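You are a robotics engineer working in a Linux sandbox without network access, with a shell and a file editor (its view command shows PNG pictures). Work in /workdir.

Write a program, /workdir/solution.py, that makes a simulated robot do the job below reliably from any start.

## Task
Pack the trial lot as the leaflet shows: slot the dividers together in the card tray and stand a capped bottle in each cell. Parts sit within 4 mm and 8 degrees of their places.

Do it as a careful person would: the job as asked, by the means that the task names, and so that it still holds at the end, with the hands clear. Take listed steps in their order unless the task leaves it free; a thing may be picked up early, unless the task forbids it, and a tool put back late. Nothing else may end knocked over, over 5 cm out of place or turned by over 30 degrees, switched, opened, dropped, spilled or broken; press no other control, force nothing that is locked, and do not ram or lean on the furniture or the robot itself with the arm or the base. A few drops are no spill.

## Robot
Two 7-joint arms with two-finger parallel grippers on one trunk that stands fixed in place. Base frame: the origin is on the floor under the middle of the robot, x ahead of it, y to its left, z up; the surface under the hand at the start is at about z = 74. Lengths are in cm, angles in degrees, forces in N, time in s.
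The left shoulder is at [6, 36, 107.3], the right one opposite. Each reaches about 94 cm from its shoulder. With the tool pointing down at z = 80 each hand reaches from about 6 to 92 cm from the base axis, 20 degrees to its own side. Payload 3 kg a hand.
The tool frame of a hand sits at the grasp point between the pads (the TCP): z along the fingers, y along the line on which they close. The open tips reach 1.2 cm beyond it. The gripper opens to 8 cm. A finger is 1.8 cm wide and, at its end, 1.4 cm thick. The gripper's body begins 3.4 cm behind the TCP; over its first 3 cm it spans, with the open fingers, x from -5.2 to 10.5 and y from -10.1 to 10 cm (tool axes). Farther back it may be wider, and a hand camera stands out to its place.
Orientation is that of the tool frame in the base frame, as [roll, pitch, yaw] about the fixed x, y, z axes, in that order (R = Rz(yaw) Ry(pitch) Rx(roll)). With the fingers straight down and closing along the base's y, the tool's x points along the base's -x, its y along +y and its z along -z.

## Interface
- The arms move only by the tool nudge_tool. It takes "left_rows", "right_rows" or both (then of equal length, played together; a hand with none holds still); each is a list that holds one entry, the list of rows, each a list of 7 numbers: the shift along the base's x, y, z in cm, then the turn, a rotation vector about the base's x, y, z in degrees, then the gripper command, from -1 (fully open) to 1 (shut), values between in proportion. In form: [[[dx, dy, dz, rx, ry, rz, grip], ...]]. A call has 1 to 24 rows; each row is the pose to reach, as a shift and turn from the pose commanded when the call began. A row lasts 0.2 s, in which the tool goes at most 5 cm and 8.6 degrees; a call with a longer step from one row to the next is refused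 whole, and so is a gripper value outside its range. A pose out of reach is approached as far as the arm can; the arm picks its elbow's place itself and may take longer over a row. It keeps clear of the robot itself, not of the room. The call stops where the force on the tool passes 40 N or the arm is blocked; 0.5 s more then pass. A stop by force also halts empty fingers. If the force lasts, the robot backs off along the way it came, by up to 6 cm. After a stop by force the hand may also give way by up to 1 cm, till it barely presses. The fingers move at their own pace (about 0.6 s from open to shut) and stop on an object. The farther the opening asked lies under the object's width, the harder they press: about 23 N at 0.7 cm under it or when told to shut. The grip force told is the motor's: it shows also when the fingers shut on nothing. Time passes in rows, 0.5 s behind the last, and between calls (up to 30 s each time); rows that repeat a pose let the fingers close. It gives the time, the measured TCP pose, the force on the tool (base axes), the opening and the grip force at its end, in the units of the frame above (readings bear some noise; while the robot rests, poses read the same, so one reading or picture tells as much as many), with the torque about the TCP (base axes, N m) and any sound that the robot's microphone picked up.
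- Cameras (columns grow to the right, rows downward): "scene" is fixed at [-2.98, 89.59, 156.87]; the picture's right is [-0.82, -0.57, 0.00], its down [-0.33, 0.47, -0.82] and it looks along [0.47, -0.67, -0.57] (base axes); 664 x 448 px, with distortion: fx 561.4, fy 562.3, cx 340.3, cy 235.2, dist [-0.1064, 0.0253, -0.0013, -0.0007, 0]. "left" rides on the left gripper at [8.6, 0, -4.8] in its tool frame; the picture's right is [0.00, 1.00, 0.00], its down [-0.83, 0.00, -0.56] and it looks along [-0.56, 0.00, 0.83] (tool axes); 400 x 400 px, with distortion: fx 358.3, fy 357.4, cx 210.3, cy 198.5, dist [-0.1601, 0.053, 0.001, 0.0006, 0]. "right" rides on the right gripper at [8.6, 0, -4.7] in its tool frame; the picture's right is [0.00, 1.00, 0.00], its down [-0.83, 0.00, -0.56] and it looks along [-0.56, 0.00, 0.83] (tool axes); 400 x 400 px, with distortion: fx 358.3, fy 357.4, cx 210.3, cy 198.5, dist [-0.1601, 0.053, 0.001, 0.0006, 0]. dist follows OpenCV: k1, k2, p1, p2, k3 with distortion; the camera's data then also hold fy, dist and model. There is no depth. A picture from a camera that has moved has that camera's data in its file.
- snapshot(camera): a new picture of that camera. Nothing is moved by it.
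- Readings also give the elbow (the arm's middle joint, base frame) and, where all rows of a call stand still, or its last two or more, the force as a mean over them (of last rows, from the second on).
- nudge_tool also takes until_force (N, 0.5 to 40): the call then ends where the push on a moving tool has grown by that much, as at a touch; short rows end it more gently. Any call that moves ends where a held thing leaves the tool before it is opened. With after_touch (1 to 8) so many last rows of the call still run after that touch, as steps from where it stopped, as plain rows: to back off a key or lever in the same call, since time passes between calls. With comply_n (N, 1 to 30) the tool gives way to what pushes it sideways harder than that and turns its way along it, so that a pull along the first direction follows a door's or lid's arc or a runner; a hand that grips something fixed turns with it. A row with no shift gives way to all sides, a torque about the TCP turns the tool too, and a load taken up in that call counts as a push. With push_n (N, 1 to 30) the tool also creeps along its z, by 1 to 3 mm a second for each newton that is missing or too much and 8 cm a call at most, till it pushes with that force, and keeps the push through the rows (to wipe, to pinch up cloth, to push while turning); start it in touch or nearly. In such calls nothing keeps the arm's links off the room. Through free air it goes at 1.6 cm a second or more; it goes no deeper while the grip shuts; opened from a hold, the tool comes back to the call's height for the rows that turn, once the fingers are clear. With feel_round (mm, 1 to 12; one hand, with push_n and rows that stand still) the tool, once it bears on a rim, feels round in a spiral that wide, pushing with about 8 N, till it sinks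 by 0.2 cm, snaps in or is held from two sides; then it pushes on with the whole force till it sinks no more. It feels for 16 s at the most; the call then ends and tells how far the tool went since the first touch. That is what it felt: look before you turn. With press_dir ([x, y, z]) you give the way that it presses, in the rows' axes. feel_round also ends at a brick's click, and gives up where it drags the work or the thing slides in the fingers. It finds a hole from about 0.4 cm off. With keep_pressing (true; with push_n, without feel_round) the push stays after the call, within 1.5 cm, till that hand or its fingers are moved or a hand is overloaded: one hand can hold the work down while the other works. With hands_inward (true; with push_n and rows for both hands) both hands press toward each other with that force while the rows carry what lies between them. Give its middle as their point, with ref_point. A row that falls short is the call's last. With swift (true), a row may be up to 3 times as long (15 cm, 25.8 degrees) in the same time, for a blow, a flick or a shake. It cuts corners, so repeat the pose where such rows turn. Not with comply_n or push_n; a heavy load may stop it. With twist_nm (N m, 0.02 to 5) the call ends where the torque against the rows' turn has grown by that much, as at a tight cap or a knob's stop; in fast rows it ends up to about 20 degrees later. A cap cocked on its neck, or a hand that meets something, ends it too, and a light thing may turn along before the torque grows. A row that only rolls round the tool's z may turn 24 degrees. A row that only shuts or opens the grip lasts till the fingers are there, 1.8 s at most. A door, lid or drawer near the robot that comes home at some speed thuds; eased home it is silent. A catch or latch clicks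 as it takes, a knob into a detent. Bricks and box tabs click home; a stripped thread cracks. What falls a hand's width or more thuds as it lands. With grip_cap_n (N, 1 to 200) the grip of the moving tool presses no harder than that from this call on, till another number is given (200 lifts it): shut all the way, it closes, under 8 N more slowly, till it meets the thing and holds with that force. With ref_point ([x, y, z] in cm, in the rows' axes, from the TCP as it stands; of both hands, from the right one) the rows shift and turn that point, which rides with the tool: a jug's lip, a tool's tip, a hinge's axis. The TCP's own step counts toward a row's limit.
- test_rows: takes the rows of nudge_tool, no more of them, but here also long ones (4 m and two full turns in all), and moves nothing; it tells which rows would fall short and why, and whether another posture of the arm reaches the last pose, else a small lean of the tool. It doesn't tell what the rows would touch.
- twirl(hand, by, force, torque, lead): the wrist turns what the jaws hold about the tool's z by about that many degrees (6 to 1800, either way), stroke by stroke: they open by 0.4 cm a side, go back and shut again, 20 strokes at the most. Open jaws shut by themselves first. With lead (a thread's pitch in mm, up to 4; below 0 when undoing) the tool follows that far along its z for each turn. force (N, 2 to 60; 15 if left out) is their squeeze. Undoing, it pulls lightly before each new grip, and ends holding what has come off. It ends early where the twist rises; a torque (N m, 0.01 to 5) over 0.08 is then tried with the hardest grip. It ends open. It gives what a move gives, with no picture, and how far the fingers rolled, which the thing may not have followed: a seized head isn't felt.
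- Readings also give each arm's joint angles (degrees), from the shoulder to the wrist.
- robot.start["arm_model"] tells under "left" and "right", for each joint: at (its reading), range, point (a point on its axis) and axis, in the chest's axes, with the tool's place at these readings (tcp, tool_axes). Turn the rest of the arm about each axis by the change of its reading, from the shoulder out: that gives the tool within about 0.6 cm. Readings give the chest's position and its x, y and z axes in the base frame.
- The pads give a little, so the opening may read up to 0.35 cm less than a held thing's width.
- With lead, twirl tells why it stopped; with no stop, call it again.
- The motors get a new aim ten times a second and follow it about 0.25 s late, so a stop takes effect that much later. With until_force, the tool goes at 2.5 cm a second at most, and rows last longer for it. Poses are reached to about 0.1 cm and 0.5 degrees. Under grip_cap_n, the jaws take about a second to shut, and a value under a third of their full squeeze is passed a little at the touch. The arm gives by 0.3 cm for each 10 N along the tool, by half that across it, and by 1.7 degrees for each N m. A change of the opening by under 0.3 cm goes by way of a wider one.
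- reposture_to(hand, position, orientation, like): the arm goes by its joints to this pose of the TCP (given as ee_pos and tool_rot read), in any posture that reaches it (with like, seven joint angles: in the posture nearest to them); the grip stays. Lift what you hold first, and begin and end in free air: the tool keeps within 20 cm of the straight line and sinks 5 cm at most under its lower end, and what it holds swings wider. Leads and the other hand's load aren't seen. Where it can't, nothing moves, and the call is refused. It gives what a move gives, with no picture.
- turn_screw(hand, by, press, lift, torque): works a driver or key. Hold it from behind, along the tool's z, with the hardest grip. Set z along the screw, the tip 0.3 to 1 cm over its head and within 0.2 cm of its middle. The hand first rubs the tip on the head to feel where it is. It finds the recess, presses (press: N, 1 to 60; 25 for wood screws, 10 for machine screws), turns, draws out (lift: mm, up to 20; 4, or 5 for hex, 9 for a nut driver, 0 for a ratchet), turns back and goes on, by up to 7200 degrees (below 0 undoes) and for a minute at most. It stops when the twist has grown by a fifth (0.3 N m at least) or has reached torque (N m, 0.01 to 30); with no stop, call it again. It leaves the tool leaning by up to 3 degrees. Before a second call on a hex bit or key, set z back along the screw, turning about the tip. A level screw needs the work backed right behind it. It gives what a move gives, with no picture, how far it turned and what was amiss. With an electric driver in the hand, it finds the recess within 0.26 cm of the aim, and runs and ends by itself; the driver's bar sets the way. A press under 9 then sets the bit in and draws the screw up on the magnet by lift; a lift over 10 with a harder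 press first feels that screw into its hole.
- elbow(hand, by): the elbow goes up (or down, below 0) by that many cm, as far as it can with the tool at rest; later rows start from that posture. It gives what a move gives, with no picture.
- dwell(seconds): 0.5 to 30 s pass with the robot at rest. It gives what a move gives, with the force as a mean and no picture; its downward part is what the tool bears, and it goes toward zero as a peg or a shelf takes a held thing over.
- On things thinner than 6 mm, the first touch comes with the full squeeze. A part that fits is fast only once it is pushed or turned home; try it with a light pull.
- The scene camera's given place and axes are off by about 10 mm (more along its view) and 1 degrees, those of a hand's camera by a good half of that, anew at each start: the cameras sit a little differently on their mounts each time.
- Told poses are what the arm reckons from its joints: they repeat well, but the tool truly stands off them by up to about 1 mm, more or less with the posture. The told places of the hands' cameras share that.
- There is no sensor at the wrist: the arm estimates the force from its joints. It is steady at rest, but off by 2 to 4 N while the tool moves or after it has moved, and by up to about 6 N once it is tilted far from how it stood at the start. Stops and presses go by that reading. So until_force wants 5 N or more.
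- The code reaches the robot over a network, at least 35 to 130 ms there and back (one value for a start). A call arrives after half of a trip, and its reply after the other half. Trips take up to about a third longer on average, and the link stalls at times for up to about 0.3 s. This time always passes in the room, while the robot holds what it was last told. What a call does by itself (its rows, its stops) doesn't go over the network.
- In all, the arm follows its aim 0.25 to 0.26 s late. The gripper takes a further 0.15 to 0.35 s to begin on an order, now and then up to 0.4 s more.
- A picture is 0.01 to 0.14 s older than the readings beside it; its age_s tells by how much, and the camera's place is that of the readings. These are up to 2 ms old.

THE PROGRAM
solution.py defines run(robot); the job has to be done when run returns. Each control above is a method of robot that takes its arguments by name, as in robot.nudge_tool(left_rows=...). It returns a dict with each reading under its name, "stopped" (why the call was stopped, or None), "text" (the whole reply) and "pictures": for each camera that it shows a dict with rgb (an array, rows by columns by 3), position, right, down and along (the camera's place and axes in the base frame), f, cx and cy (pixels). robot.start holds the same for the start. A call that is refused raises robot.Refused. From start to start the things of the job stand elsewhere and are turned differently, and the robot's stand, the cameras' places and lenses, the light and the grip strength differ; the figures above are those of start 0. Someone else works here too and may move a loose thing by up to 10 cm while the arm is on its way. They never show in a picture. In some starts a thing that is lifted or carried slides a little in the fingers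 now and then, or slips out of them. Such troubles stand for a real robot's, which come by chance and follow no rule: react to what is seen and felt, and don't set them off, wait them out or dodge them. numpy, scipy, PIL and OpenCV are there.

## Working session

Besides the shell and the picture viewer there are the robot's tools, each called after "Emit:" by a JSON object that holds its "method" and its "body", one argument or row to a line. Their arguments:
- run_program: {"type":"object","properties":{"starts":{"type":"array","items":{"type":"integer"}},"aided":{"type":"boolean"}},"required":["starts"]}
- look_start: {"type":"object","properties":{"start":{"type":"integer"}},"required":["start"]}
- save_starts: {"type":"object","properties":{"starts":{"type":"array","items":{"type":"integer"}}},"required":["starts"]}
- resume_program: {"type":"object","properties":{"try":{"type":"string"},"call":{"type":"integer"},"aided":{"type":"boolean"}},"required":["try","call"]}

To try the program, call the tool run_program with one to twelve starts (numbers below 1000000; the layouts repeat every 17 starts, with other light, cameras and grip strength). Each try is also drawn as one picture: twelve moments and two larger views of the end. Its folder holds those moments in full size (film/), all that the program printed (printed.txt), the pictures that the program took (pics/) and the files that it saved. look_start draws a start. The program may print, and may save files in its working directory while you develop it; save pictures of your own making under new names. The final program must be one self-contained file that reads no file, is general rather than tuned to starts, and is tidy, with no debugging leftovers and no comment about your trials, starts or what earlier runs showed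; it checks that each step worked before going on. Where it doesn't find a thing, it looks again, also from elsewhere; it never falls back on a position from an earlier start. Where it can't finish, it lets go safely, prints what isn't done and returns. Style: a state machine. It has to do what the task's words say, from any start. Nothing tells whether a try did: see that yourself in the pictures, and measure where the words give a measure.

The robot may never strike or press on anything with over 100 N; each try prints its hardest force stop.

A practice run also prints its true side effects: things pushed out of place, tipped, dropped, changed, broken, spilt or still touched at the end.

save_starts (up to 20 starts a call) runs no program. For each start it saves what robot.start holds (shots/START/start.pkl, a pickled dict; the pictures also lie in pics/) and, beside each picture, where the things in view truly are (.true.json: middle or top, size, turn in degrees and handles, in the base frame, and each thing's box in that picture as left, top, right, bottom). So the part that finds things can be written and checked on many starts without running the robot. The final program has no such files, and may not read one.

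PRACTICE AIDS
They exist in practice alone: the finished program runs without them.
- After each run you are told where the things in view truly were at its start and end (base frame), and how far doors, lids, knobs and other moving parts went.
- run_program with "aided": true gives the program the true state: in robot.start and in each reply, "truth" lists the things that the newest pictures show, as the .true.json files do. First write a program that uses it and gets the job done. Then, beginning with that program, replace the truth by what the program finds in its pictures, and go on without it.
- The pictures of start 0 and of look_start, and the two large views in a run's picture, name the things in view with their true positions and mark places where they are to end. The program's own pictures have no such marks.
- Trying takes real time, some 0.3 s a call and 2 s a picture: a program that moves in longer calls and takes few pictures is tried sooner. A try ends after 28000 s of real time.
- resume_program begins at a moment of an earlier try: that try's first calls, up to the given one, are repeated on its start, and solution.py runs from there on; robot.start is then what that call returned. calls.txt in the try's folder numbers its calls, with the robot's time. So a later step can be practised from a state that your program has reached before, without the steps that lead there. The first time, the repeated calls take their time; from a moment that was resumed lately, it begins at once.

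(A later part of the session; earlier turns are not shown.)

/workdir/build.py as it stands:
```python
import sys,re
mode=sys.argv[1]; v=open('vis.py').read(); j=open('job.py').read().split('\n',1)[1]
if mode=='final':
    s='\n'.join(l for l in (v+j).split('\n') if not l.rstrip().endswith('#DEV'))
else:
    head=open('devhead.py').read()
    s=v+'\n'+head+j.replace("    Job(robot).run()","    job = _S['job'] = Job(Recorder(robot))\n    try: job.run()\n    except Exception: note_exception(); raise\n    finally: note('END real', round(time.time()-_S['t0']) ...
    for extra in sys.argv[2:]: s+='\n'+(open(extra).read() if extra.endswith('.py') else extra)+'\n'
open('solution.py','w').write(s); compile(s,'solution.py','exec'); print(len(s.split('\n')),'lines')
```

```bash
        stocked = [part for part in self.parts if part.kind is not BOTTLE and not self.over_tray(part.pose.place)]
        if self.stand:
            slots = [(part.kind.name, self.stand.inverse() * part.pose) for part in stocked]
            yaws = self.stand.yaw + np.arange(-44, 45, 2)
        edges = np.vstack([placed(DIVIDER_EDGES[name], slot) for name, slot in slots])
        views = self.look_at(np.r_[place[:2], RIM], 29, 2)
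        for view in views:
            score, pose = search(view, edges[::3], CARD, place, 11, RIM, yaws)[0]
            result = fit(views, card_outline(edges), pose, (1, 1, 0.05, 0, 0, 2))
            note('stand', round(float(score), 2), round(float(result.share), 2), result.pose.place.round(2), round(result.pose.yaw, 1))  #DEV
            if score > 0.55 and result.good(0.65, 40 * len(slots)):
                self.stand = result.pose
                self.parts = [part for part in self.parts if part not in stocked]
                self.parts += [Part(DIVIDERS[name], self.stand * slot) for name, slot in slots]
                self.footholds.append(self.stand.place)
                return True
        return False

    def covers(self, but=None):
        """Solids that enclose the tray, the stand and the known bottles."""
        solids = [self.tray(TRAY_SOLID * 1.03)] + ([self.stand(STAND_SOLID)] if self.stand else [])
        bottles = [part for part in self.parts + self.packed() if part.kind is BOTTLE and part is not but]
        return solids + [part.pose(solid * 1.15) for part in bottles for solid in (BODY, CAP)]

    def watch_standing(self, views, but=None):
        """Brings the standing bottles up to date with the views, and forgets any bottle that is plainly gone."""
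        taken = [part.pose for part in self.packed() + [but] if part and part.kind is BOTTLE]
        fresh = [Part(BOTTLE, pose) for pose in standing_bottles(views, taken) if not self.over_tray(pose.place)]
        for part in self.loose(BOTTLE):
            replaced = any(apart(part.pose.place, other.pose.place) < 4 for other in fresh)
            if part is not but and (replaced or bottle_colours(views, part.pose, self.covers(but=part))[1] < 0.3):
                self.parts.remove(part)
        self.parts += fresh
        self.footholds += [part.pose.place for part in fresh]

    def watch_bottles(self, views):
        """Brings all the bottles on the table up to date with the views."""
        self.watch_standing(views)
        poses = lying_bottles(views, self.covers())
        self.parts += [Part(BOTTLE, pose) for pose in poses if not self.over_tray(pose.place, 1.5)]
        note('  watch', [(p.pose.place.round(1).tolist(), round(p.pose.lean), round(bearing(p.pose.axes[:, 2])), true_error('bottle', p.pose)) for p in self.loose(BOTTLE) if not p.upright], 'loose', len(self.loose(BOTTLE)), 'packed', sum(p.kind is BOTTLE for p in self.packed()))  #DEV

    def sitting(self, seat, views):
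        """The pose of the part that the views show in or just above a seat, or None."""
        if seat.kind is BOTTLE:
            outline, sigma = bottle_outline(with_body=False), (0.2, 0.2, 0.4, 0, 0, 0)
        else:
            outline, sigma = card_outline(DIVIDER_EDGES[seat.kind.name]), (0.1, 0.2, 0.4, 0, 1, 1)
        fits = [fit(views, outline, self.tray * seat.pose * Pose(rise * UP), sigma) for rise in (0, 0.8, 1.6)]
        best = max(fits, key=lambda result: result.share)
        d = (self.tray * seat.pose).inverse() * best.pose; note('  sitting', [round(float(f.share), 2) for f in fits], round(best.count), d.place.round(2), round(d.lean, 1), round(d.yaw, 1), true_seat(seat))  #DEV
        right_colour = seat.kind is not BOTTLE or bottle_colours(views, best.pose)[0] > 0.7
        return best.pose if best.good(0.5, 20) and right_colour else None

    def well_seated(self, seat, pose):
        if pose is None:
            return False
        error = (self.tray * seat.pose).inverse() * pose
        if seat.kind is BOTTLE:
            return np.hypot(*error.place[:2]) < 0.6 and error.place[2] < 0.8
        return np.hypot(*error.place[:2]) < 0.4 and error.place[2] < 0.3 and error.lean < 2


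# ---------------------------------------------------------------- planning

class Planner:
    def __init__(self, bench):
        self.bench = bench
        self.failed = []        # aims at which a grip came to nothing

    def holds(self, hand, frames, grips, obstacles, spread=None):
        """For each grip that can be taken on a part in one of these frames, a list of (cost, frame, aim)."""
        found = {}
        obstacles = obstacles[np.linalg.norm(obstacles - frames[0].place, axis=1) < 30]
        for frame, grip in itertools.product(frames, grips):
            aim = hand.aim_for(frame * grip.tool)
            spare = hand.spare_reach(aim)
            if spare > 0 and hand.spare_reach(raised(aim, CARRY)) > 0:
                gap = clearance(aim, grip.width + spread if spread else grip.opening, obstacles)
                if gap > 0.15:
                    cost = abs(aim[3] - hand.facing(aim) + 20 * hand.side) / 8 + max(0.0, abs(aim[4]) - 45) + abs(aim[5])
                    cost += 8 * max(0.0, 2 - spare) + 40 * max(0.0, 1 - gap)
                    cost += sum(200 for bad in self.failed if apart(aim, bad) < 2 and np.abs(aim - bad).max() < 12)
                    found.setdefault(grip, []).append((cost, frame, aim))
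        return found

    def pick_holds(self, hand, part, grips):
        return self.holds(hand, part.frames(self.bench.tray.yaw), grips, self.bench.obstacles(but=part))

    def seat_holds(self, hand, seat, tray, others=()):
        """The holds at a seat with the tray at that pose, once all the seats before it are filled."""
        seats = self.bench.seats
        filled = [other for other in seats if other.filled or seats.index(other) < seats.index(seat)]
        skins = [(tray * other.pose)(other.kind.skin) for other in filled] + [part.skin for part in others]
        obstacles = np.vstack([self.bench.leaflet, tray(TRAY_SKIN), *skins])
        return self.holds(hand, [tray * seat.pose * posed(yaw=spin) for spin in seat.spins], seat.kind.grips, obstacles, 1.2)

    @staticmethod
    def pairings(hand, part, picks, places, seat=None):
        """(cost, transfer) for each way of joining a hold on the part to a hold with the same grip at a goal."""
        return [(grip.cost + a + b + apart(hand.shoulder, pick) / 2 + apart(pick, place) / 4 + abs(pick[3] - place[3]) / 12,
                 Transfer(hand, part, grip, origin, goal, seat))
                for grip in places for (a, origin, pick), (b, goal, place) in itertools.product(picks.get(grip, []), places[grip])]

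    def ways_to_seat(self, seat):
        """Ways to fill a seat. Cheapest are those that leave a part in reach of each later seat."""
        bench = self.bench
        parts = [part for part in bench.loose(seat.kind) if part.upright]
        seats = [other for other in bench.seats if other.kind is seat.kind and not other.filled]
        costs, ways = np.full((len(seats), len(parts)), 1000.0), []
        for hand in bench.hands:
            picks = [self.pick_holds(hand, part, seat.kind.grips) for part in parts]
            for i, other in enumerate(seats):
                standing_by = [part for part in bench.loose(BOTTLE) if other is seat and not bench.over_tray(part.pose.place)]
                places = self.seat_holds(hand, other, bench.tray, standing_by)
                for j, part in enumerate(parts):
                    pairs = self.pairings(hand, part, picks[j], places, other)
                    costs[i, j] = min([costs[i, j]] + [cost for cost, _ in pairs])
                    ways += [(j, *pair) for pair in pairs if other is seat]
        later = [np.delete(np.delete(costs, seats.index(seat), 0), j, 1) for j in range(len(parts))]
        later = [rest[linear_sum_assignment(rest)].sum() for rest in later]
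        return [(cost + later[j], transfer) for j, cost, transfer in ways]

    def free_spots(self, part):
        """Places on the table with room round them, the roomiest near the middle of the robot's reach first."""
        bench = self.bench
        spots = level_grid(bench.tray.place, 60, 5.0, TABLE).reshape(-1, 3)
        spots = spots[bench.off_table(spots) < 0]
        room = KDTree(bench.obstacles(but=part)[:, :2]).query(spots[:, :2])[0]
        merit = np.minimum(room, 14) - np.hypot(spots[:, 0] - 56, spots[:, 1]) / 6 - np.maximum(bench.off_table(spots) + 6, 0)
        return [spots[k] for k in np.argsort(-merit) if room[k] > 5.5 and not bench.over_tray(spots[k])]

    def ways_to_stand(self, part, seat):
        """Ways to stand a bottle on a free spot from which it can be brought to the seat."""
        bench, ways = self.bench, []
        grips = BOTTLE.grips * (part.pose.lean < 60) + RIGHTING_GRIPS * (not part.upright)
        picks = {hand: self.pick_holds(hand, part, grips) for hand in bench.hands}
        served = {hand: list(self.seat_holds(hand, seat, bench.tray)) for hand in bench.hands}
        obstacles = bench.obstacles(but=part)
        for rank, spot in enumerate(self.free_spots(part)[:20] if any(picks.values()) else []):
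            frames = Part(BOTTLE, Pose(spot + 4.4 * UP)).frames()
            if seat.kind is not BOTTLE or any(self.holds(hand, frames, served[hand], obstacles) for hand in bench.hands):
                for hand in bench.hands:
                    pairs = self.pairings(hand, part, picks[hand], self.holds(hand, frames, picks[hand], obstacles))
                    ways += [(cost + 3 * rank, transfer) for cost, transfer in pairs]
        return ways

    def ways_to_lay(self, part):
        """Ways to lay a fallen bottle down where, and pointing so that, it can be stood up."""
        bench, ways = self.bench, []
        picks = {hand: self.pick_holds(hand, part, LIFTING_GRIPS) for hand in bench.hands}
        obstacles = bench.obstacles(but=part)
        for rank, spot in enumerate(self.free_spots(part)[:6] if any(picks.values()) else []):
            for yaw in range(0, 360, 45):
                frames = Part(BOTTLE, posed(spot + 2.35 * UP, yaw, 90)).frames()[::15]
                onward = [hold[0] for hand in bench.hands
                          for holds in self.holds(hand, frames, RIGHTING_GRIPS[:1], obstacles).values() for hold in holds]
                for hand in bench.hands if onward else []:
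                    pairs = self.pairings(hand, part, picks[hand], self.holds(hand, frames, picks[hand], obstacles))
                    ways += [(cost + min(onward) + 3 * rank, transfer) for cost, transfer in pairs]
        return ways

    def first_workable(self, ways):
        """The cheapest of the transfers whose whole path is clear and that the arm can follow."""
        bench, refused = self.bench, []
        for _, transfer in sorted(ways, key=lambda way: way[0]):
            hand, pick, place = transfer.hand, transfer.pick, transfer.place
            mark = np.r_[pick, place, 100 * hand.side]
            if any(np.abs(mark - other).max() < 8 for other in refused):
                continue
            there = bench.route(hand, hand.aim, backed(pick, 10), transfer.grip.opening)
            onward = there and bench.route(hand, pick, raised(place, CARRY), transfer.grip.width, transfer.load)
            if onward:
                bench.make_room_for(hand)
                if hand.can_follow([*there, pick, *onward, place]):
                    return transfer
            note('  refused', hand.name, pick.round(0), place.round(0), bool(there), bool(onward))  #DEV
            refused.append(mark)
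            if len(refused) > 60:
                break
        return None

    def shove_lengths(self, part, way):
        """How far a lying bottle may be slid that way along its axis, as (cost, length); cheap if it can then be gripped."""
        bench, lengths = self.bench, []
        obstacles = bench.obstacles(but=part)
        ahead = (obstacles - part.pose.place) @ posed(yaw=bearing(way)).axes
        in_line = ahead[(ahead[:, 0] > 0) & (np.hypot(ahead[:, 1], ahead[:, 2]) < 1.8), 0]
        for length in (4, 7, 10, 14, 18, 23):
            goal = Part(BOTTLE, Pose(part.pose.place + length * way, part.pose.axes))
            if length + 5.5 > in_line.min(initial=99) or bench.off_table(goal.pose.place) > max(2, bench.off_table(part.pose.place)):
                break
            ways_on = sum(len(self.holds(hand, goal.frames(), LIFTING_GRIPS, obstacles)) for hand in bench.hands)
            lengths.append((length + 100 / (0.25 + ways_on), length))
        return lengths

    def shove(self, part):
        """A stroke of the shut fingers along a lying bottle's axis that frees it, as (hand, first aim, last aim)."""
        bench, strokes = self.bench, []
        obstacles, everything = bench.obstacles(but=part), bench.obstacles()
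        for way in (heading(bearing(part.pose.axes[:, 2]) + turn) for turn in (0, 180)):
            lengths = self.shove_lengths(part, way)
            for hand, yaw, tilt in itertools.product(bench.hands, range(0, 360, 30), (0, 20, -20, 32, -32, 45, 60)):
                tool = posed(part.pose.place + 0.3 * UP, bearing(way) + yaw, tilt + 180)
                starts = (hand.aim_for(Pose(tool.place - gap * way, tool.axes)) for gap in (6.5, 7.5, 8.5))
                start = next((aim for aim in starts if clearance(aim, 0.0, everything) > 0.4), None)
                for cost, length in lengths if start is not None else []:
                    aims = between(start, shifted(start, (length + 0.7) * way), 2.5, 90) + [raised(start, CARRY), start]
                    gap = min(min(hand.spare_reach(aim), clearance(aim, 0.0, obstacles)) for aim in aims)
                    if gap < 0.2:
                        break
                    strokes.append((cost + abs(tilt) / 6 + (yaw % 90) / 6 + 10 * max(0.0, 1.5 - gap), hand, start, aims[-3]))
        for _, hand, start, end in sorted(strokes, key=lambda stroke: stroke[0])[:30]:
            there = bench.route(hand, hand.aim, shifted(start, 6 * UP), 0.0)
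            bench.make_room_for(hand)
            if there and hand.can_follow([*there, start, end, raised(end, CARRY)]):
                return hand, start, end
        return None

    def tray_shift(self):
        """The least shift of the tray towards the robot with which every seat is in reach; None if none is needed."""
        bench = self.bench

        def in_reach(shift):
            tray = Pose(bench.tray.place + shift, bench.tray.axes)
            return all(any(self.seat_holds(hand, seat, tray) for hand in bench.hands) for seat in bench.seats)

        if in_reach(np.zeros(3)):
            return None
        others = KDTree(np.vstack([part.skin for part in bench.parts])[:, :2])
        for distance, turn in itertools.product((2.0, 3.0, 3.8, 4.5, 5.5, 7.0), (0, 20, -20, 40, -40)):
            way = -heading(turn)
            room = others.query((bench.tray(TRAY_SKIN) + distance * way)[:, :2])[0].min()
            if room > 0.8 and in_reach((distance - 0.4) * way):
                return distance * way
        return None

    def wall_pinch(self, hand, shift):
        """The aim at which to pinch a wall of the empty tray so as to drag it by that shift, or None."""
        bench = self.bench
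        walls = [bench.tray * posed((x, y, 0), yaw) for x, y, yaw in ((10.7, 0, 90), (-10.7, 0, 90), (0, 7.9, 0), (0, -7.9, 0))]
        wall = Part(DIVIDERS["short"], min(walls, key=lambda pose: -pose.place @ shift))
        obstacles = np.vstack([bench.leaflet] + [part.skin for part in bench.parts])
        obstacles = np.vstack([obstacles - share * shift for share in (0, 0.5, 1)])
        holds = self.holds(hand, wall.frames(), wall.kind.grips, obstacles, 2.7)
        ranked = [(grip.cost + cost, aim) for grip in holds for cost, _, aim in holds[grip]]
        return min(ranked, key=lambda hold: hold[0], default=(0, None))[1]


# ---------------------------------------------------------------- the state machine

class Job:
    """Each state is a method that does one step, checks it, and returns the next state."""

    def __init__(self, robot):
        self.robot, self.bench = robot, Bench(robot)
        self.planner = Planner(self.bench)
        self.views, self.heaps = [], []
        self.transfer = self.stroke = None
        self.surveys = self.searches = self.setbacks = self.moves = 0
        self.trouble = None

    def run(self):
        state = self.survey
        while state:
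            note_state(self, state)  #DEV
            try:
                state = state()
            except Lost:
                state = self.setback(self.find_lost, "parts keep slipping from the fingers")
            except (Blocked, self.robot.Refused):
                note_exception()  #DEV
                state = self.setback(self.back_off, "the arm keeps being blocked")

    def setback(self, state, trouble):
        self.setbacks += 1
        note('SETBACK', state.__name__, trouble)  #DEV
        return state if self.setbacks <= 30 else self.give_up(trouble)

    def give_up(self, trouble):
        self.trouble = self.trouble or trouble
        return self.finish

    def overview(self):
        """Views of the whole table from high above; each call takes them from somewhat different places."""
        views, shift = [], (0, 5, -4)[self.surveys % 3]
        self.surveys += 1
        stations = [(45, 48, 20), (45, 27, 20), (45, 7, 20), (66, 7, -4), (66, 27, -4), (66, 48, -4)]
        for hand in self.bench.hands:
            aims = [np.array([x + shift, hand.side * (y + shift), 111, 0, tilt, 0], float) for x, y, tilt in stations]
            views += self.bench.look_from(hand, aims)
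        return views

    # ---- getting to know the table

    def survey(self):
        bench = self.bench
        for hand in bench.hands:
            hand.move(raised(hand.aim, ALOFT), hand.rest)
        self.views += self.overview()
        for hand in bench.hands:
            hand.camera.balance([view for view in self.views if view.camera is hand.camera])
        bench.leaflet = find_leaflet(self.views, margin=3.0)
        self.heaps = card_heaps(self.views, 3)
        note('leaflet', len(bench.leaflet), bench.leaflet[[0, -1]].round(1).tolist() if len(bench.leaflet) else None, 'heaps', [h[:2].tolist() for h in self.heaps])  #DEV
        return self.survey if not len(bench.leaflet) and self.surveys < 2 else self.calibrate

    def calibrate(self):
        """Finds the tray with each hand's camera, and from several views of it the error of that camera's mount."""
        bench = self.bench
        for hand in bench.hands[::-1]:
            places = sorted(self.heaps[:2], key=lambda heap: abs(heap[1])) + self.heaps[2:]
            if not any(self.calibrate_on(hand, place) for place in ([bench.tray.place] if bench.tray else places)):
                return self.survey if self.surveys < 3 else self.give_up("the tray was not found")
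        bench.seats = leaflet_seats(bench.tray)
        bench.footholds += list(bench.tray(TRAY_SOLID))
        return self.find_parts

    def calibrate_on(self, hand, place):
        bench, camera, outline, sigma = self.bench, hand.camera, card_outline(TRAY_EDGES), (1, 1, 0, 0, 0, 2)
        camera.mount = np.zeros(6)
        views = bench.look_at(np.r_[place[:2], RIM], 33, 1, hand)
        guesses = [search(view, TRAY_EDGES[::2], CARD, place, 8, RIM + rise, np.arange(0, 180, 2))[0]
                   for view in views for rise in np.arange(-3.6, 3.7, 1.2)]
        score, pose = max(guesses, key=lambda guess: guess[0], default=(0, None))
        note('tray guess', hand.name, round(float(score), 2), pose and pose.place.round(1))  #DEV
        if score < 0.55:
            return False
        tray = posed(views[0].at_height(views[0].project([pose.place]), RIM)[0], pose.yaw)
        camera.mount[:3] = (tray.place - pose.place) @ views[0].eye.axes
        tray = fit(views, outline, tray, sigma, (8, 6, 4, 3), camera).pose
        facing = hand.facing(tray.place)
        aims = [bench.viewpoint(hand, tray.place + side * heading(facing + 90), 28, facing) for side in (-9, 9)]
        around = [bench.viewpoint(hand, tray.place, 26, facing + turn * hand.side) for turn in range(100, -181, -10)]
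        around = [aim for aim in around if aim is not None]
        aims += [around[k] for k in np.unique(np.linspace(0, len(around) - 1, 4).round().astype(int)) if around]
        for view in bench.look_from(hand, aims):
            views.append(view)
            tray = fit(views, outline, tray, sigma, (14, 10, 7, 5, 3), camera).pose
        earlier = [view for view in self.views if view.camera is camera]
        result = fit(views + earlier, outline, tray, sigma, (4, 3, 2, 2), camera)
        note('calibrated', hand.name, len(views), round(float(result.share), 2), camera.mount[:3].round(2), np.degrees(camera.mount[3:]).round(2), true_error('tray', result.pose))  #DEV
        if len(views) < 4 or not result.good(0.6, 500):
            return False
        bench.tray = result.pose
        self.views += views
        return True

    def find_parts(self):
        bench = self.bench
        leaflet = find_leaflet(self.views, margin=1.0)
        bench.leaflet = leaflet if len(leaflet) else bench.leaflet
        places = [heap for heap in card_heaps(self.views, 4) if not bench.over_tray(heap)]
        if not bench.stand and not any(bench.find_dividers(place) for place in places[:2]):
            if self.surveys >= 3:
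                return self.give_up("the dividers were not found")
            self.views = self.overview()
            return self.find_parts
        bench.watch_bottles(self.views)
        note('leaflet', len(bench.leaflet), bench.leaflet[[0, -1]].round(1).tolist() if len(bench.leaflet) else None, 'bottles', len(bench.loose(BOTTLE)))  #DEV
        if len(bench.loose(BOTTLE)) < 12 and self.surveys < 2:
            self.views += self.overview()
            return self.find_parts
        bench.footholds += list(bench.leaflet[bench.leaflet[:, 2] < TABLE + 1])
        self.views = []
        return self.draw_tray_near

    def draw_tray_near(self):
        """Where some seat is out of both hands' reach, pinches a wall and slides the tray the least way that helps."""
        bench, shift = self.bench, self.planner.tray_shift()
        hand = bench.nearest_hand(bench.tray.place)
        aim = None if shift is None else self.planner.wall_pinch(hand, shift)
        if aim is None:
            return self.choose
        note('shift', shift.round(1), aim.round(1))  #DEV
        bench.make_room_for(hand)
        hand.open(3.0)
        bench.travel(hand, backed(aim, 10))
        if bench.fit_tray([hand.look()]) and hand.feel_to(aim, step=0.8) < 0.5:
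            hand.open(0.0)
            hand.feel_to(shifted(aim, shift), force=20)
            hand.open(3.0)
        hand.move(raised(hand.aim, CARRY))
        if not bench.find_tray():
            return self.give_up("the tray was lost from sight")
        return self.choose

    # ---- moving one part

    def choose(self):
        """Plans the next move: into the first empty seat if that can be done, else one that helps towards it."""
        bench, planner = self.bench, self.planner
        seat = next((seat for seat in bench.seats if not seat.filled), None)
        on_tray = [part for part in bench.loose(BOTTLE) if bench.over_tray(part.pose.place)]
        if seat is None:
            return self.inspect
        self.moves += 1
        if self.moves > 70:
            return self.give_up("too many tries were needed")
        self.transfer = None if on_tray else planner.first_workable(planner.ways_to_seat(seat))
        bottles = on_tray or bench.loose(BOTTLE) * bool(bench.loose(seat.kind))
        bottles.sort(key=lambda part: (not part.upright, apart(part.pose.place, bench.tray(seat.pose.place))))
        for part in bottles:
            self.transfer = self.transfer or planner.first_workable(planner.ways_to_stand(part, seat))
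        fallen = [part for part in bottles if not part.upright]
        for part in fallen:
            self.transfer = self.transfer or planner.first_workable(planner.ways_to_lay(part))
        if self.transfer:
            t = self.transfer; note('PLAN', bench.seats.index(seat), t.hand.name, t.part.kind.name, 'seat' if t.seat else 'aside-stand' if t.goal.lean < 9 else 'aside-lay', t.grip.tool.place.round(1), t.pick.round(1).tolist(), t.place.round(1).tolist())  #DEV
            return self.approach
        for part in fallen:
            self.stroke = planner.shove(part)
            if self.stroke:
                note('PLAN shove', self.stroke[0].name, self.stroke[1].round(1).tolist(), self.stroke[2].round(1).tolist())  #DEV
                bench.parts.remove(part)
                return self.shove
        return self.search_again

    def approach(self):
        """Looks at the part from above and again from close by, so that it is known to be still."""
        bench, transfer = self.bench, self.transfer
        hand, part = transfer.hand, transfer.part
        hand.open(transfer.grip.opening)
        bench.travel(hand, backed(transfer.pick, 10))
        if not self.sight(hand.look(), share=0.45, tolerance=1.5):
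            return self.setback(self.find_moved, "a part is not where it was seen")
        hand.move(backed(transfer.pick, 4), step=2.0)
        if not self.sight(hand.look(), share=0.25, tolerance=0.35):
            return self.setback(self.find_moved, "a part is not where it was seen")
        if clearance(transfer.pick, transfer.grip.opening, bench.obstacles(but=part)) < 0.02:
            hand.move(backed(transfer.pick, 10))
            return self.setback(self.choose, "there is no room for the fingers")
        return self.grasp

    def sight(self, view, share, tolerance):
        """Whether the view shows the part within that tolerance of where it was. A good view also refines its pose."""
        transfer, part = self.transfer, self.transfer.part
        if part.kind is BOTTLE:
            self.bench.watch_standing([view], but=part)
            outline = bottle_outline(with_body=not self.bench.over_tray(part.pose.place))
            sigma = (0.5, 0.5, 0.08, 1.5, 1.5, 0) if part.upright else (0.1, 0.5, 0.5, 4, 1.5, 0)
        else:
            outline, sigma = card_outline(DIVIDER_EDGES[part.kind.name]), (0.04, 0.2, 0, 0, 0, 0.5)
        fits = [fit([view], outline, part.pose, sigma, reaches) for reaches in ((8, 5, 3, 2, 2), (18, 12, 8, 5, 3, 2, 2))]
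        best = max(fits, key=lambda result: result.share)
        origin = best.pose * part.pose.inverse() * transfer.origin
        wrong_colour = part.kind is BOTTLE and bottle_colours([view], best.pose)[1] < 0.5
        note('  sight', [round(float(f.share), 2) for f in fits], wrong_colour, (best.pose.place - part.pose.place).round(2), round(best.pose.lean, 1), true_error(part.kind.name, best.pose))  #DEV
        if not best.good(share, 12) or wrong_colour or apart(origin(transfer.grip.tool.place), transfer.pick) > tolerance:
            return False
        if tolerance > 1:
            part.pose, transfer.origin = best.pose, origin
        return True

    def grasp(self):
        bench, transfer = self.bench, self.transfer
        hand, part, grip = transfer.hand, transfer.part, transfer.grip
        if hand.feel_to(transfer.pick, force=8.0, step=0.5) > 0.45 or not hand.shut(grip.width):
            note('  no grip', hand.opening, (hand.aim - transfer.pick).round(2))  #DEV
            hand.open(grip.opening)
            return self.setback(self.find_moved, "a part cannot be gripped")
        note('  gripped', hand.opening, (hand.aim - transfer.pick).round(2))  #DEV
        transfer.held = Pose(hand.pose.inverse()(part.pose.place) * (1, 0, 1), transfer.held.axes)
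        bench.parts.remove(part)
        return self.lift

    def lift(self):
        transfer, hand = self.transfer, self.transfer.hand
        if self.bench.over_tray(transfer.origin.place) and transfer.part.kind is BOTTLE and transfer.origin.lean < 70:
            hand.feel_to(shifted(hand.aim, 3 * transfer.origin.axes[:, 2]))
        hand.move(raised(hand.aim, CARRY), step=1.5)
        if transfer.part.kind is BOTTLE:
            self.check_hold(hand.look(), (0.2, 0.08, 0.5, 0, 1.5, 0))
        return self.carry

    def check_hold(self, view, sigma):
        """Measures how the bottle sits in the fingers: it may lean, or have slid."""
        transfer, tool = self.transfer, self.transfer.hand.pose
        held = tool * transfer.held
        fits = [fit([view], bottle_outline(), Pose(held.place - slide * UP, held.axes), sigma, (12, 8, 5, 3, 2, 2))
                for slide in (0, 0.7)]
        best = max(fits, key=lambda result: result.share)
        d = held.inverse() * best.pose; note('  hold', [round(float(f.share), 2) for f in fits], d.place.round(2), round(d.lean, 1), true_error('bottle', best.pose))  #DEV
        if best.good(0.6, 30):
            transfer.held = tool.inverse() * best.pose

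    def carry(self):
        """Brings the part over its goal, and there measures the tray again."""
        bench, transfer = self.bench, self.transfer
        hand, kind = transfer.hand, transfer.part.kind
        bench.travel(hand, raised(transfer.place, CARRY), transfer.load, step=3.0)
        if transfer.seat:
            view, in_tray = hand.look(), bench.tray.inverse() * transfer.goal
            if kind is BOTTLE:
                self.check_hold(view, (0.02, 0, 0.5, 0, 0.2, 0))
            if not bench.fit_tray([view], Part(kind, hand.pose * transfer.held)):
                return self.setback(self.put_back, "the tray is not where it was seen")
            transfer.goal = bench.tray * in_tray
        return self.lower

    def lower(self):
        """Lowers the part by touch. Where it stands on an edge, it is lifted and tried again a little aside."""
        transfer, hand = self.transfer, self.transfer.hand
        place = shifted(transfer.place, self.bench.tray.axes[:, :2] @ ENTRY_SHIFTS[transfer.tries])
        hand.move(shifted(place, 8.0 * UP), step=2.0)
        note('  entry', (hand.aim - place).round(2), true_error(transfer.part.kind.name, hand.pose * transfer.held))  #DEV
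        short = hand.feel_to(shifted(place, -0.15 * UP))
        if transfer.seat and 0.5 < short < 5:
            short = hand.feel_to(shifted(place, -0.15 * UP), force=14.0, step=0.3)
        note('  lowered', round(short, 2), (hand.aim - place).round(2))  #DEV
        if short < 2.0:
            return self.release
        hand.move(raised(hand.aim, CARRY), step=1.5)
        transfer.tries += 1
        if transfer.tries < len(ENTRY_SHIFTS):
            return self.carry
        return self.setback(self.put_back, "a part does not go into its place")

    def release(self):
        bench, transfer = self.bench, self.transfer
        hand, part, grip = transfer.hand, transfer.part, transfer.grip
        part.pose = Pose(np.r_[(hand.pose * transfer.held).place[:2], transfer.goal.place[2]], transfer.goal.axes)
        bench.parts.append(part)
        hand.open(grip.width + 1.2 if transfer.seat else grip.opening)
        hand.move(backed(hand.aim, 3), raised(backed(hand.aim, 10), CARRY), step=2.5)
        if transfer.seat:
            return self.check_seat
        return self.check_tray if transfer.goal is transfer.origin else self.choose

    def check_seat(self):
        """Sees that the part sits in its seat. One that doesn't counts as loose, and is picked up again."""
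        bench, transfer = self.bench, self.transfer
        hand, part, seat = transfer.hand, transfer.part, transfer.seat
        views = [hand.look()]
        if part.kind is not BOTTLE:
            sides = [shifted(hand.aim, side * heading(hand.aim[3] + 90)) for side in (-7, 7)]
            views += itertools.islice(bench.look_from(hand, sorted(sides, key=lambda aim: apart(aim, hand.shoulder))), 1)
        if not bench.fit_tray(views):
            bench.find_tray()
        pose = bench.sitting(seat, views)
        if not bench.well_seated(seat, pose):
            pose = bench.sitting(seat, bench.look_at(bench.tray(seat.pose.place), 24, 2, hand))
        if bench.well_seated(seat, pose):
            seat.filled, self.searches = True, 0
            bench.parts.remove(part)
            return self.choose
        if pose:
            part.pose = pose
            return self.setback(self.choose, "a part does not sit right")
        bench.parts.remove(part)
        return self.setback(self.find_lost, "a part is not in its seat")

    # ---- setbacks

    def shove(self):
        """Slides a lying bottle out of a tight place with the shut fingers, and looks where it has got to."""
        bench, (hand, start, end) = self.bench, self.stroke
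        hand.open(0.0)
        bench.travel(hand, shifted(start, 6 * UP))
        if hand.feel_to(start, step=0.5) < 0.6:
            hand.feel_to(end, force=8.0, step=0.5)
            hand.move(shifted(hand.aim, 0.5 * heading(bearing(start - end))))
        self.look_round(hand, hand.aim[:3] + 6 * heading(bearing(end - start)))
        return self.choose

    def put_back(self):
        """Sets the held part down where it was picked up."""
        transfer = self.transfer
        if transfer.goal is transfer.origin:
            return self.give_up("a part could be neither seated nor put back")
        self.planner.failed.append(transfer.place)
        transfer.seat, transfer.tries, transfer.goal = None, 0, transfer.origin
        return self.carry

    def back_off(self):
        """After a blocked move: goes up, and takes up the work again from what is known."""
        for hand in self.bench.hands:
            if hand.aim[2] < CARRY - 1:
                hand.move(raised(hand.aim, CARRY), step=1.5)
        if any(hand.holding for hand in self.bench.hands):
            return self.put_back
        if self.transfer:
            self.planner.failed.append(self.transfer.pick)
        if not self.bench.seats:
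            return self.survey
        return self.find_parts if self.views else self.check_tray

    def look_round(self, hand, place):
        """Lets the bottles round a place come to rest, and looks where they are."""
        bench = self.bench
        hand.move(raised(hand.aim, CARRY), step=2.5)
        hand.open(8.0)
        self.robot.dwell(seconds=2.0)
        bench.watch_bottles(bench.look_at(np.r_[place[:2], TABLE + 4], 38, 3, hand))

    def find_moved(self):
        """Looks from higher up for a part that was not where it had been seen."""
        bench, hand, part = self.bench, self.transfer.hand, self.transfer.part
        self.planner.failed.append(self.transfer.pick)
        hand.move(backed(self.transfer.pick, 10), step=2.0)
        if part.kind is BOTTLE:
            bench.parts.remove(part)
            self.look_round(hand, part.pose.place)
        elif not bench.over_tray(part.pose.place):
            bench.find_dividers(bench.stand.place)
        return self.check_tray if bench.over_tray(part.pose.place) else self.choose

    def find_lost(self):
        """Looks for a dropped part round the place where it fell."""
        place = self.transfer.hand.aim[:3]
        self.look_round(self.transfer.hand, place)
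        return self.check_tray if self.bench.over_tray(place, 14) else self.choose

    def check_tray(self):
        """Looks at the whole tray: where it stands, which seats hold a bottle, and whether one lies on it."""
        bench = self.bench
        views = bench.find_tray()
        if not views:
            return self.give_up("the tray was lost from sight")
        for seat in bench.seats:
            if seat.kind is BOTTLE and not seat.filled:
                seat.filled = bench.well_seated(seat, bench.sitting(seat, views))
        bench.parts = [part for part in bench.parts if part.kind is not BOTTLE or not bench.over_tray(part.pose.place)]
        bench.watch_bottles(views)
        return self.choose

    def search_again(self):
        """No part can be brought to the next seat: looks over the whole table once more."""
        self.searches += 1
        if self.searches > 3:
            return self.give_up("no part for the next seat was found within reach")
        self.bench.parts = [part for part in self.bench.parts if part.upright]
        self.bench.watch_bottles(self.overview())
        return self.check_tray

    # ---- the end

    def inspect(self):
        """Sees that every cell still holds its bottle, looking closer where the view of the whole leaves a doubt."""
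        bench = self.bench
        views = bench.find_tray()
        for seat in bench.seats:
            if seat.kind is BOTTLE and not bench.well_seated(seat, bench.sitting(seat, views)):
                seat.filled = bench.well_seated(seat, bench.sitting(seat, bench.look_at(bench.tray(seat.pose.place), 24, 2)))
        if all(seat.filled for seat in bench.seats):
            return self.finish
        return self.setback(self.check_tray, "a bottle does not sit right")

    def finish(self):
        """Sets down whatever is still held, clears the hands away, and tells what is not done."""
        for hand in self.bench.hands:
            for step in (self.let_go, self.bench.park):
                with contextlib.suppress(Lost, Blocked, self.robot.Refused):
                    step(hand)
        missing = [seat.kind.name for seat in self.bench.seats if not seat.filled]
        if self.trouble:
            print(f"Not done, as {self.trouble}. Still to be packed: {', '.join(missing) or 'everything'}.")
        else:
            print("The five dividers and twelve bottles are in the tray.")

    def let_go(self, hand):
        if hand.holding:
            hand.feel_to(shifted(hand.aim, (TABLE + 2 - hand.aim[2]) * UP))
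            hand.open(self.transfer.grip.opening)


def run(robot):
    Job(robot).run()
EOF
python3 - <<'EOF'
s=open('vis.py').read()
s=s.replace("import functools","import contextlib\nimport functools").replace("import Delaunay, KDTree","import ConvexHull, KDTree")
s=s.replace('''STAND_EDGES = np.vstack([placed(DIVIDER_EDGES[kind], pose) for kind, pose in STAND])
STAND_SOLID = box((-6, -9, -6.6), (6, 9, -4))''','''STAND_SOLID = box((-6.5, -9.5, -6.6), (6.5, 9.5, -3.8))''')
s=s.replace("placed(samples, posed((0, 0, 0), yaw))","placed(samples, posed(yaw=yaw))")
open('vis.py','w').write(s)
s=open('devhead.py').read()
s=s.replace("STOP_AFTER_SURVEY = False\n","import io\nnp.set_printoptions(suppress=True)\n").replace("def note_view(view):","def note_view():")
s=s.replace("def note_exception","""_CONST = {f'k{i}': k for i, k in enumerate([])}
def _consts():
    kinds = [BOTTLE, DIVIDERS['long'], DIVIDERS['short']]
    return kinds + [g for k in kinds for g in k.grips] + RIGHTING_GRIPS + LIFTING_GRIPS
class _P(pickle.Pickler):
    def persistent_id(s, o):
        if isinstance(o, Recorder): return 'robot'
        if isinstance(o, View): return 'view'
        if isinstance(o, Kind): return 'kind ' + o.name
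        if isinstance(o, np.ndarray) and o.nbytes > 200000: return 'view'
_ST = open('states.pkl', 'wb')
def note_state(job, state):
    note('STATE', state.__name__)
    b = io.BytesIO(); _P(b).dump(job); pickle.dump((_S['calls'], _S['clock'], state.__name__, b.getvalue()), _ST); _ST.flush()
def note_exception""").replace("n=0, t0","n=0, calls=0, t0").replace("            pickle.dump((name, kw, dict(r)), s.tape); s.tape.flush()","            pickle.dump((name, kw, dict(r)), s.tape); s.tape.flush(); _S['calls'] += 1").replace("note('    REFUSED'","_S['calls'] += 1; note('    REFUSED'")
s=s.replace("""_CONST = {f'k{i}': k for i, k in enumerate([])}
def _consts():
    kinds = [BOTTLE, DIVIDERS['long'], DIVIDERS['short']]
    return kinds + [g for k in kinds for g in k.grips] + RIGHTING_GRIPS + LIFTING_GRIPS
""","")
open('devhead.py','w').write(s)
s=open('rp.py').read()
s+='''
import io
def states(run):
    f = open(f'/workdir/runs/{run}/states.pkl', 'rb'); out = []
    while True:
        try: out.append(pickle.load(f))
        except Exception: return out
class Yes:
    Refused = Refused
    def test_rows(s, **k): return dict(text='every row is in reach')
def thaw(m, blob, robot=None):
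    robot = robot or Yes()
    class U(pickle.Unpickler):
        def persistent_load(s, p): return robot if p == 'robot' else None if p == 'view' else dict(m.DIVIDERS, bottle=m.BOTTLE)[p.split()[1]]
        def find_class(s, mod, name): return getattr(m, name) if hasattr(m, name) and not mod.startswith(('numpy', 'scipy', 'builtins', 'copyreg')) else super().find_class(mod, name)
    job = U(io.BytesIO(blob)).load(); m._S['job'] = job; return job
def state_at(m, run, clock, name=None, robot=None):
    s = [s for s in states(run) if s[1] <= clock + 0.05 and (name is None or s[2] == name)][-1]
    return thaw(m, s[3], robot), s
'''
open('rp.py','w').write(s)
EOF
python3 build.py dev && python3 -m pyflakes solution.py 2>&1 | head
```

```text
1582 lines
python3.13: No module named pyflakes
```

```bash
cd /workdir && ls && wc -l vis.py job.py devhead.py build.py
```

```text
aided1.py
aided2.py
base.py
build.py
data
dev.py
devhead.py
dv.py
job.py
mont.py
pics
pk.py
rp.py
runs
shots
solution.py
start0
summ.py
summ1.py
t_amb.py
t_bot.py
t_bot2.py
t_cal.py
t_cal2.py
t_coarse.py
t_col.py
t_div.py
t_find.py
t_held.py
t_leaf.py
tmp
vis.py
  469 vis.py
 1053 job.py
   56 devhead.py
    9 build.py
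 1587 total
```

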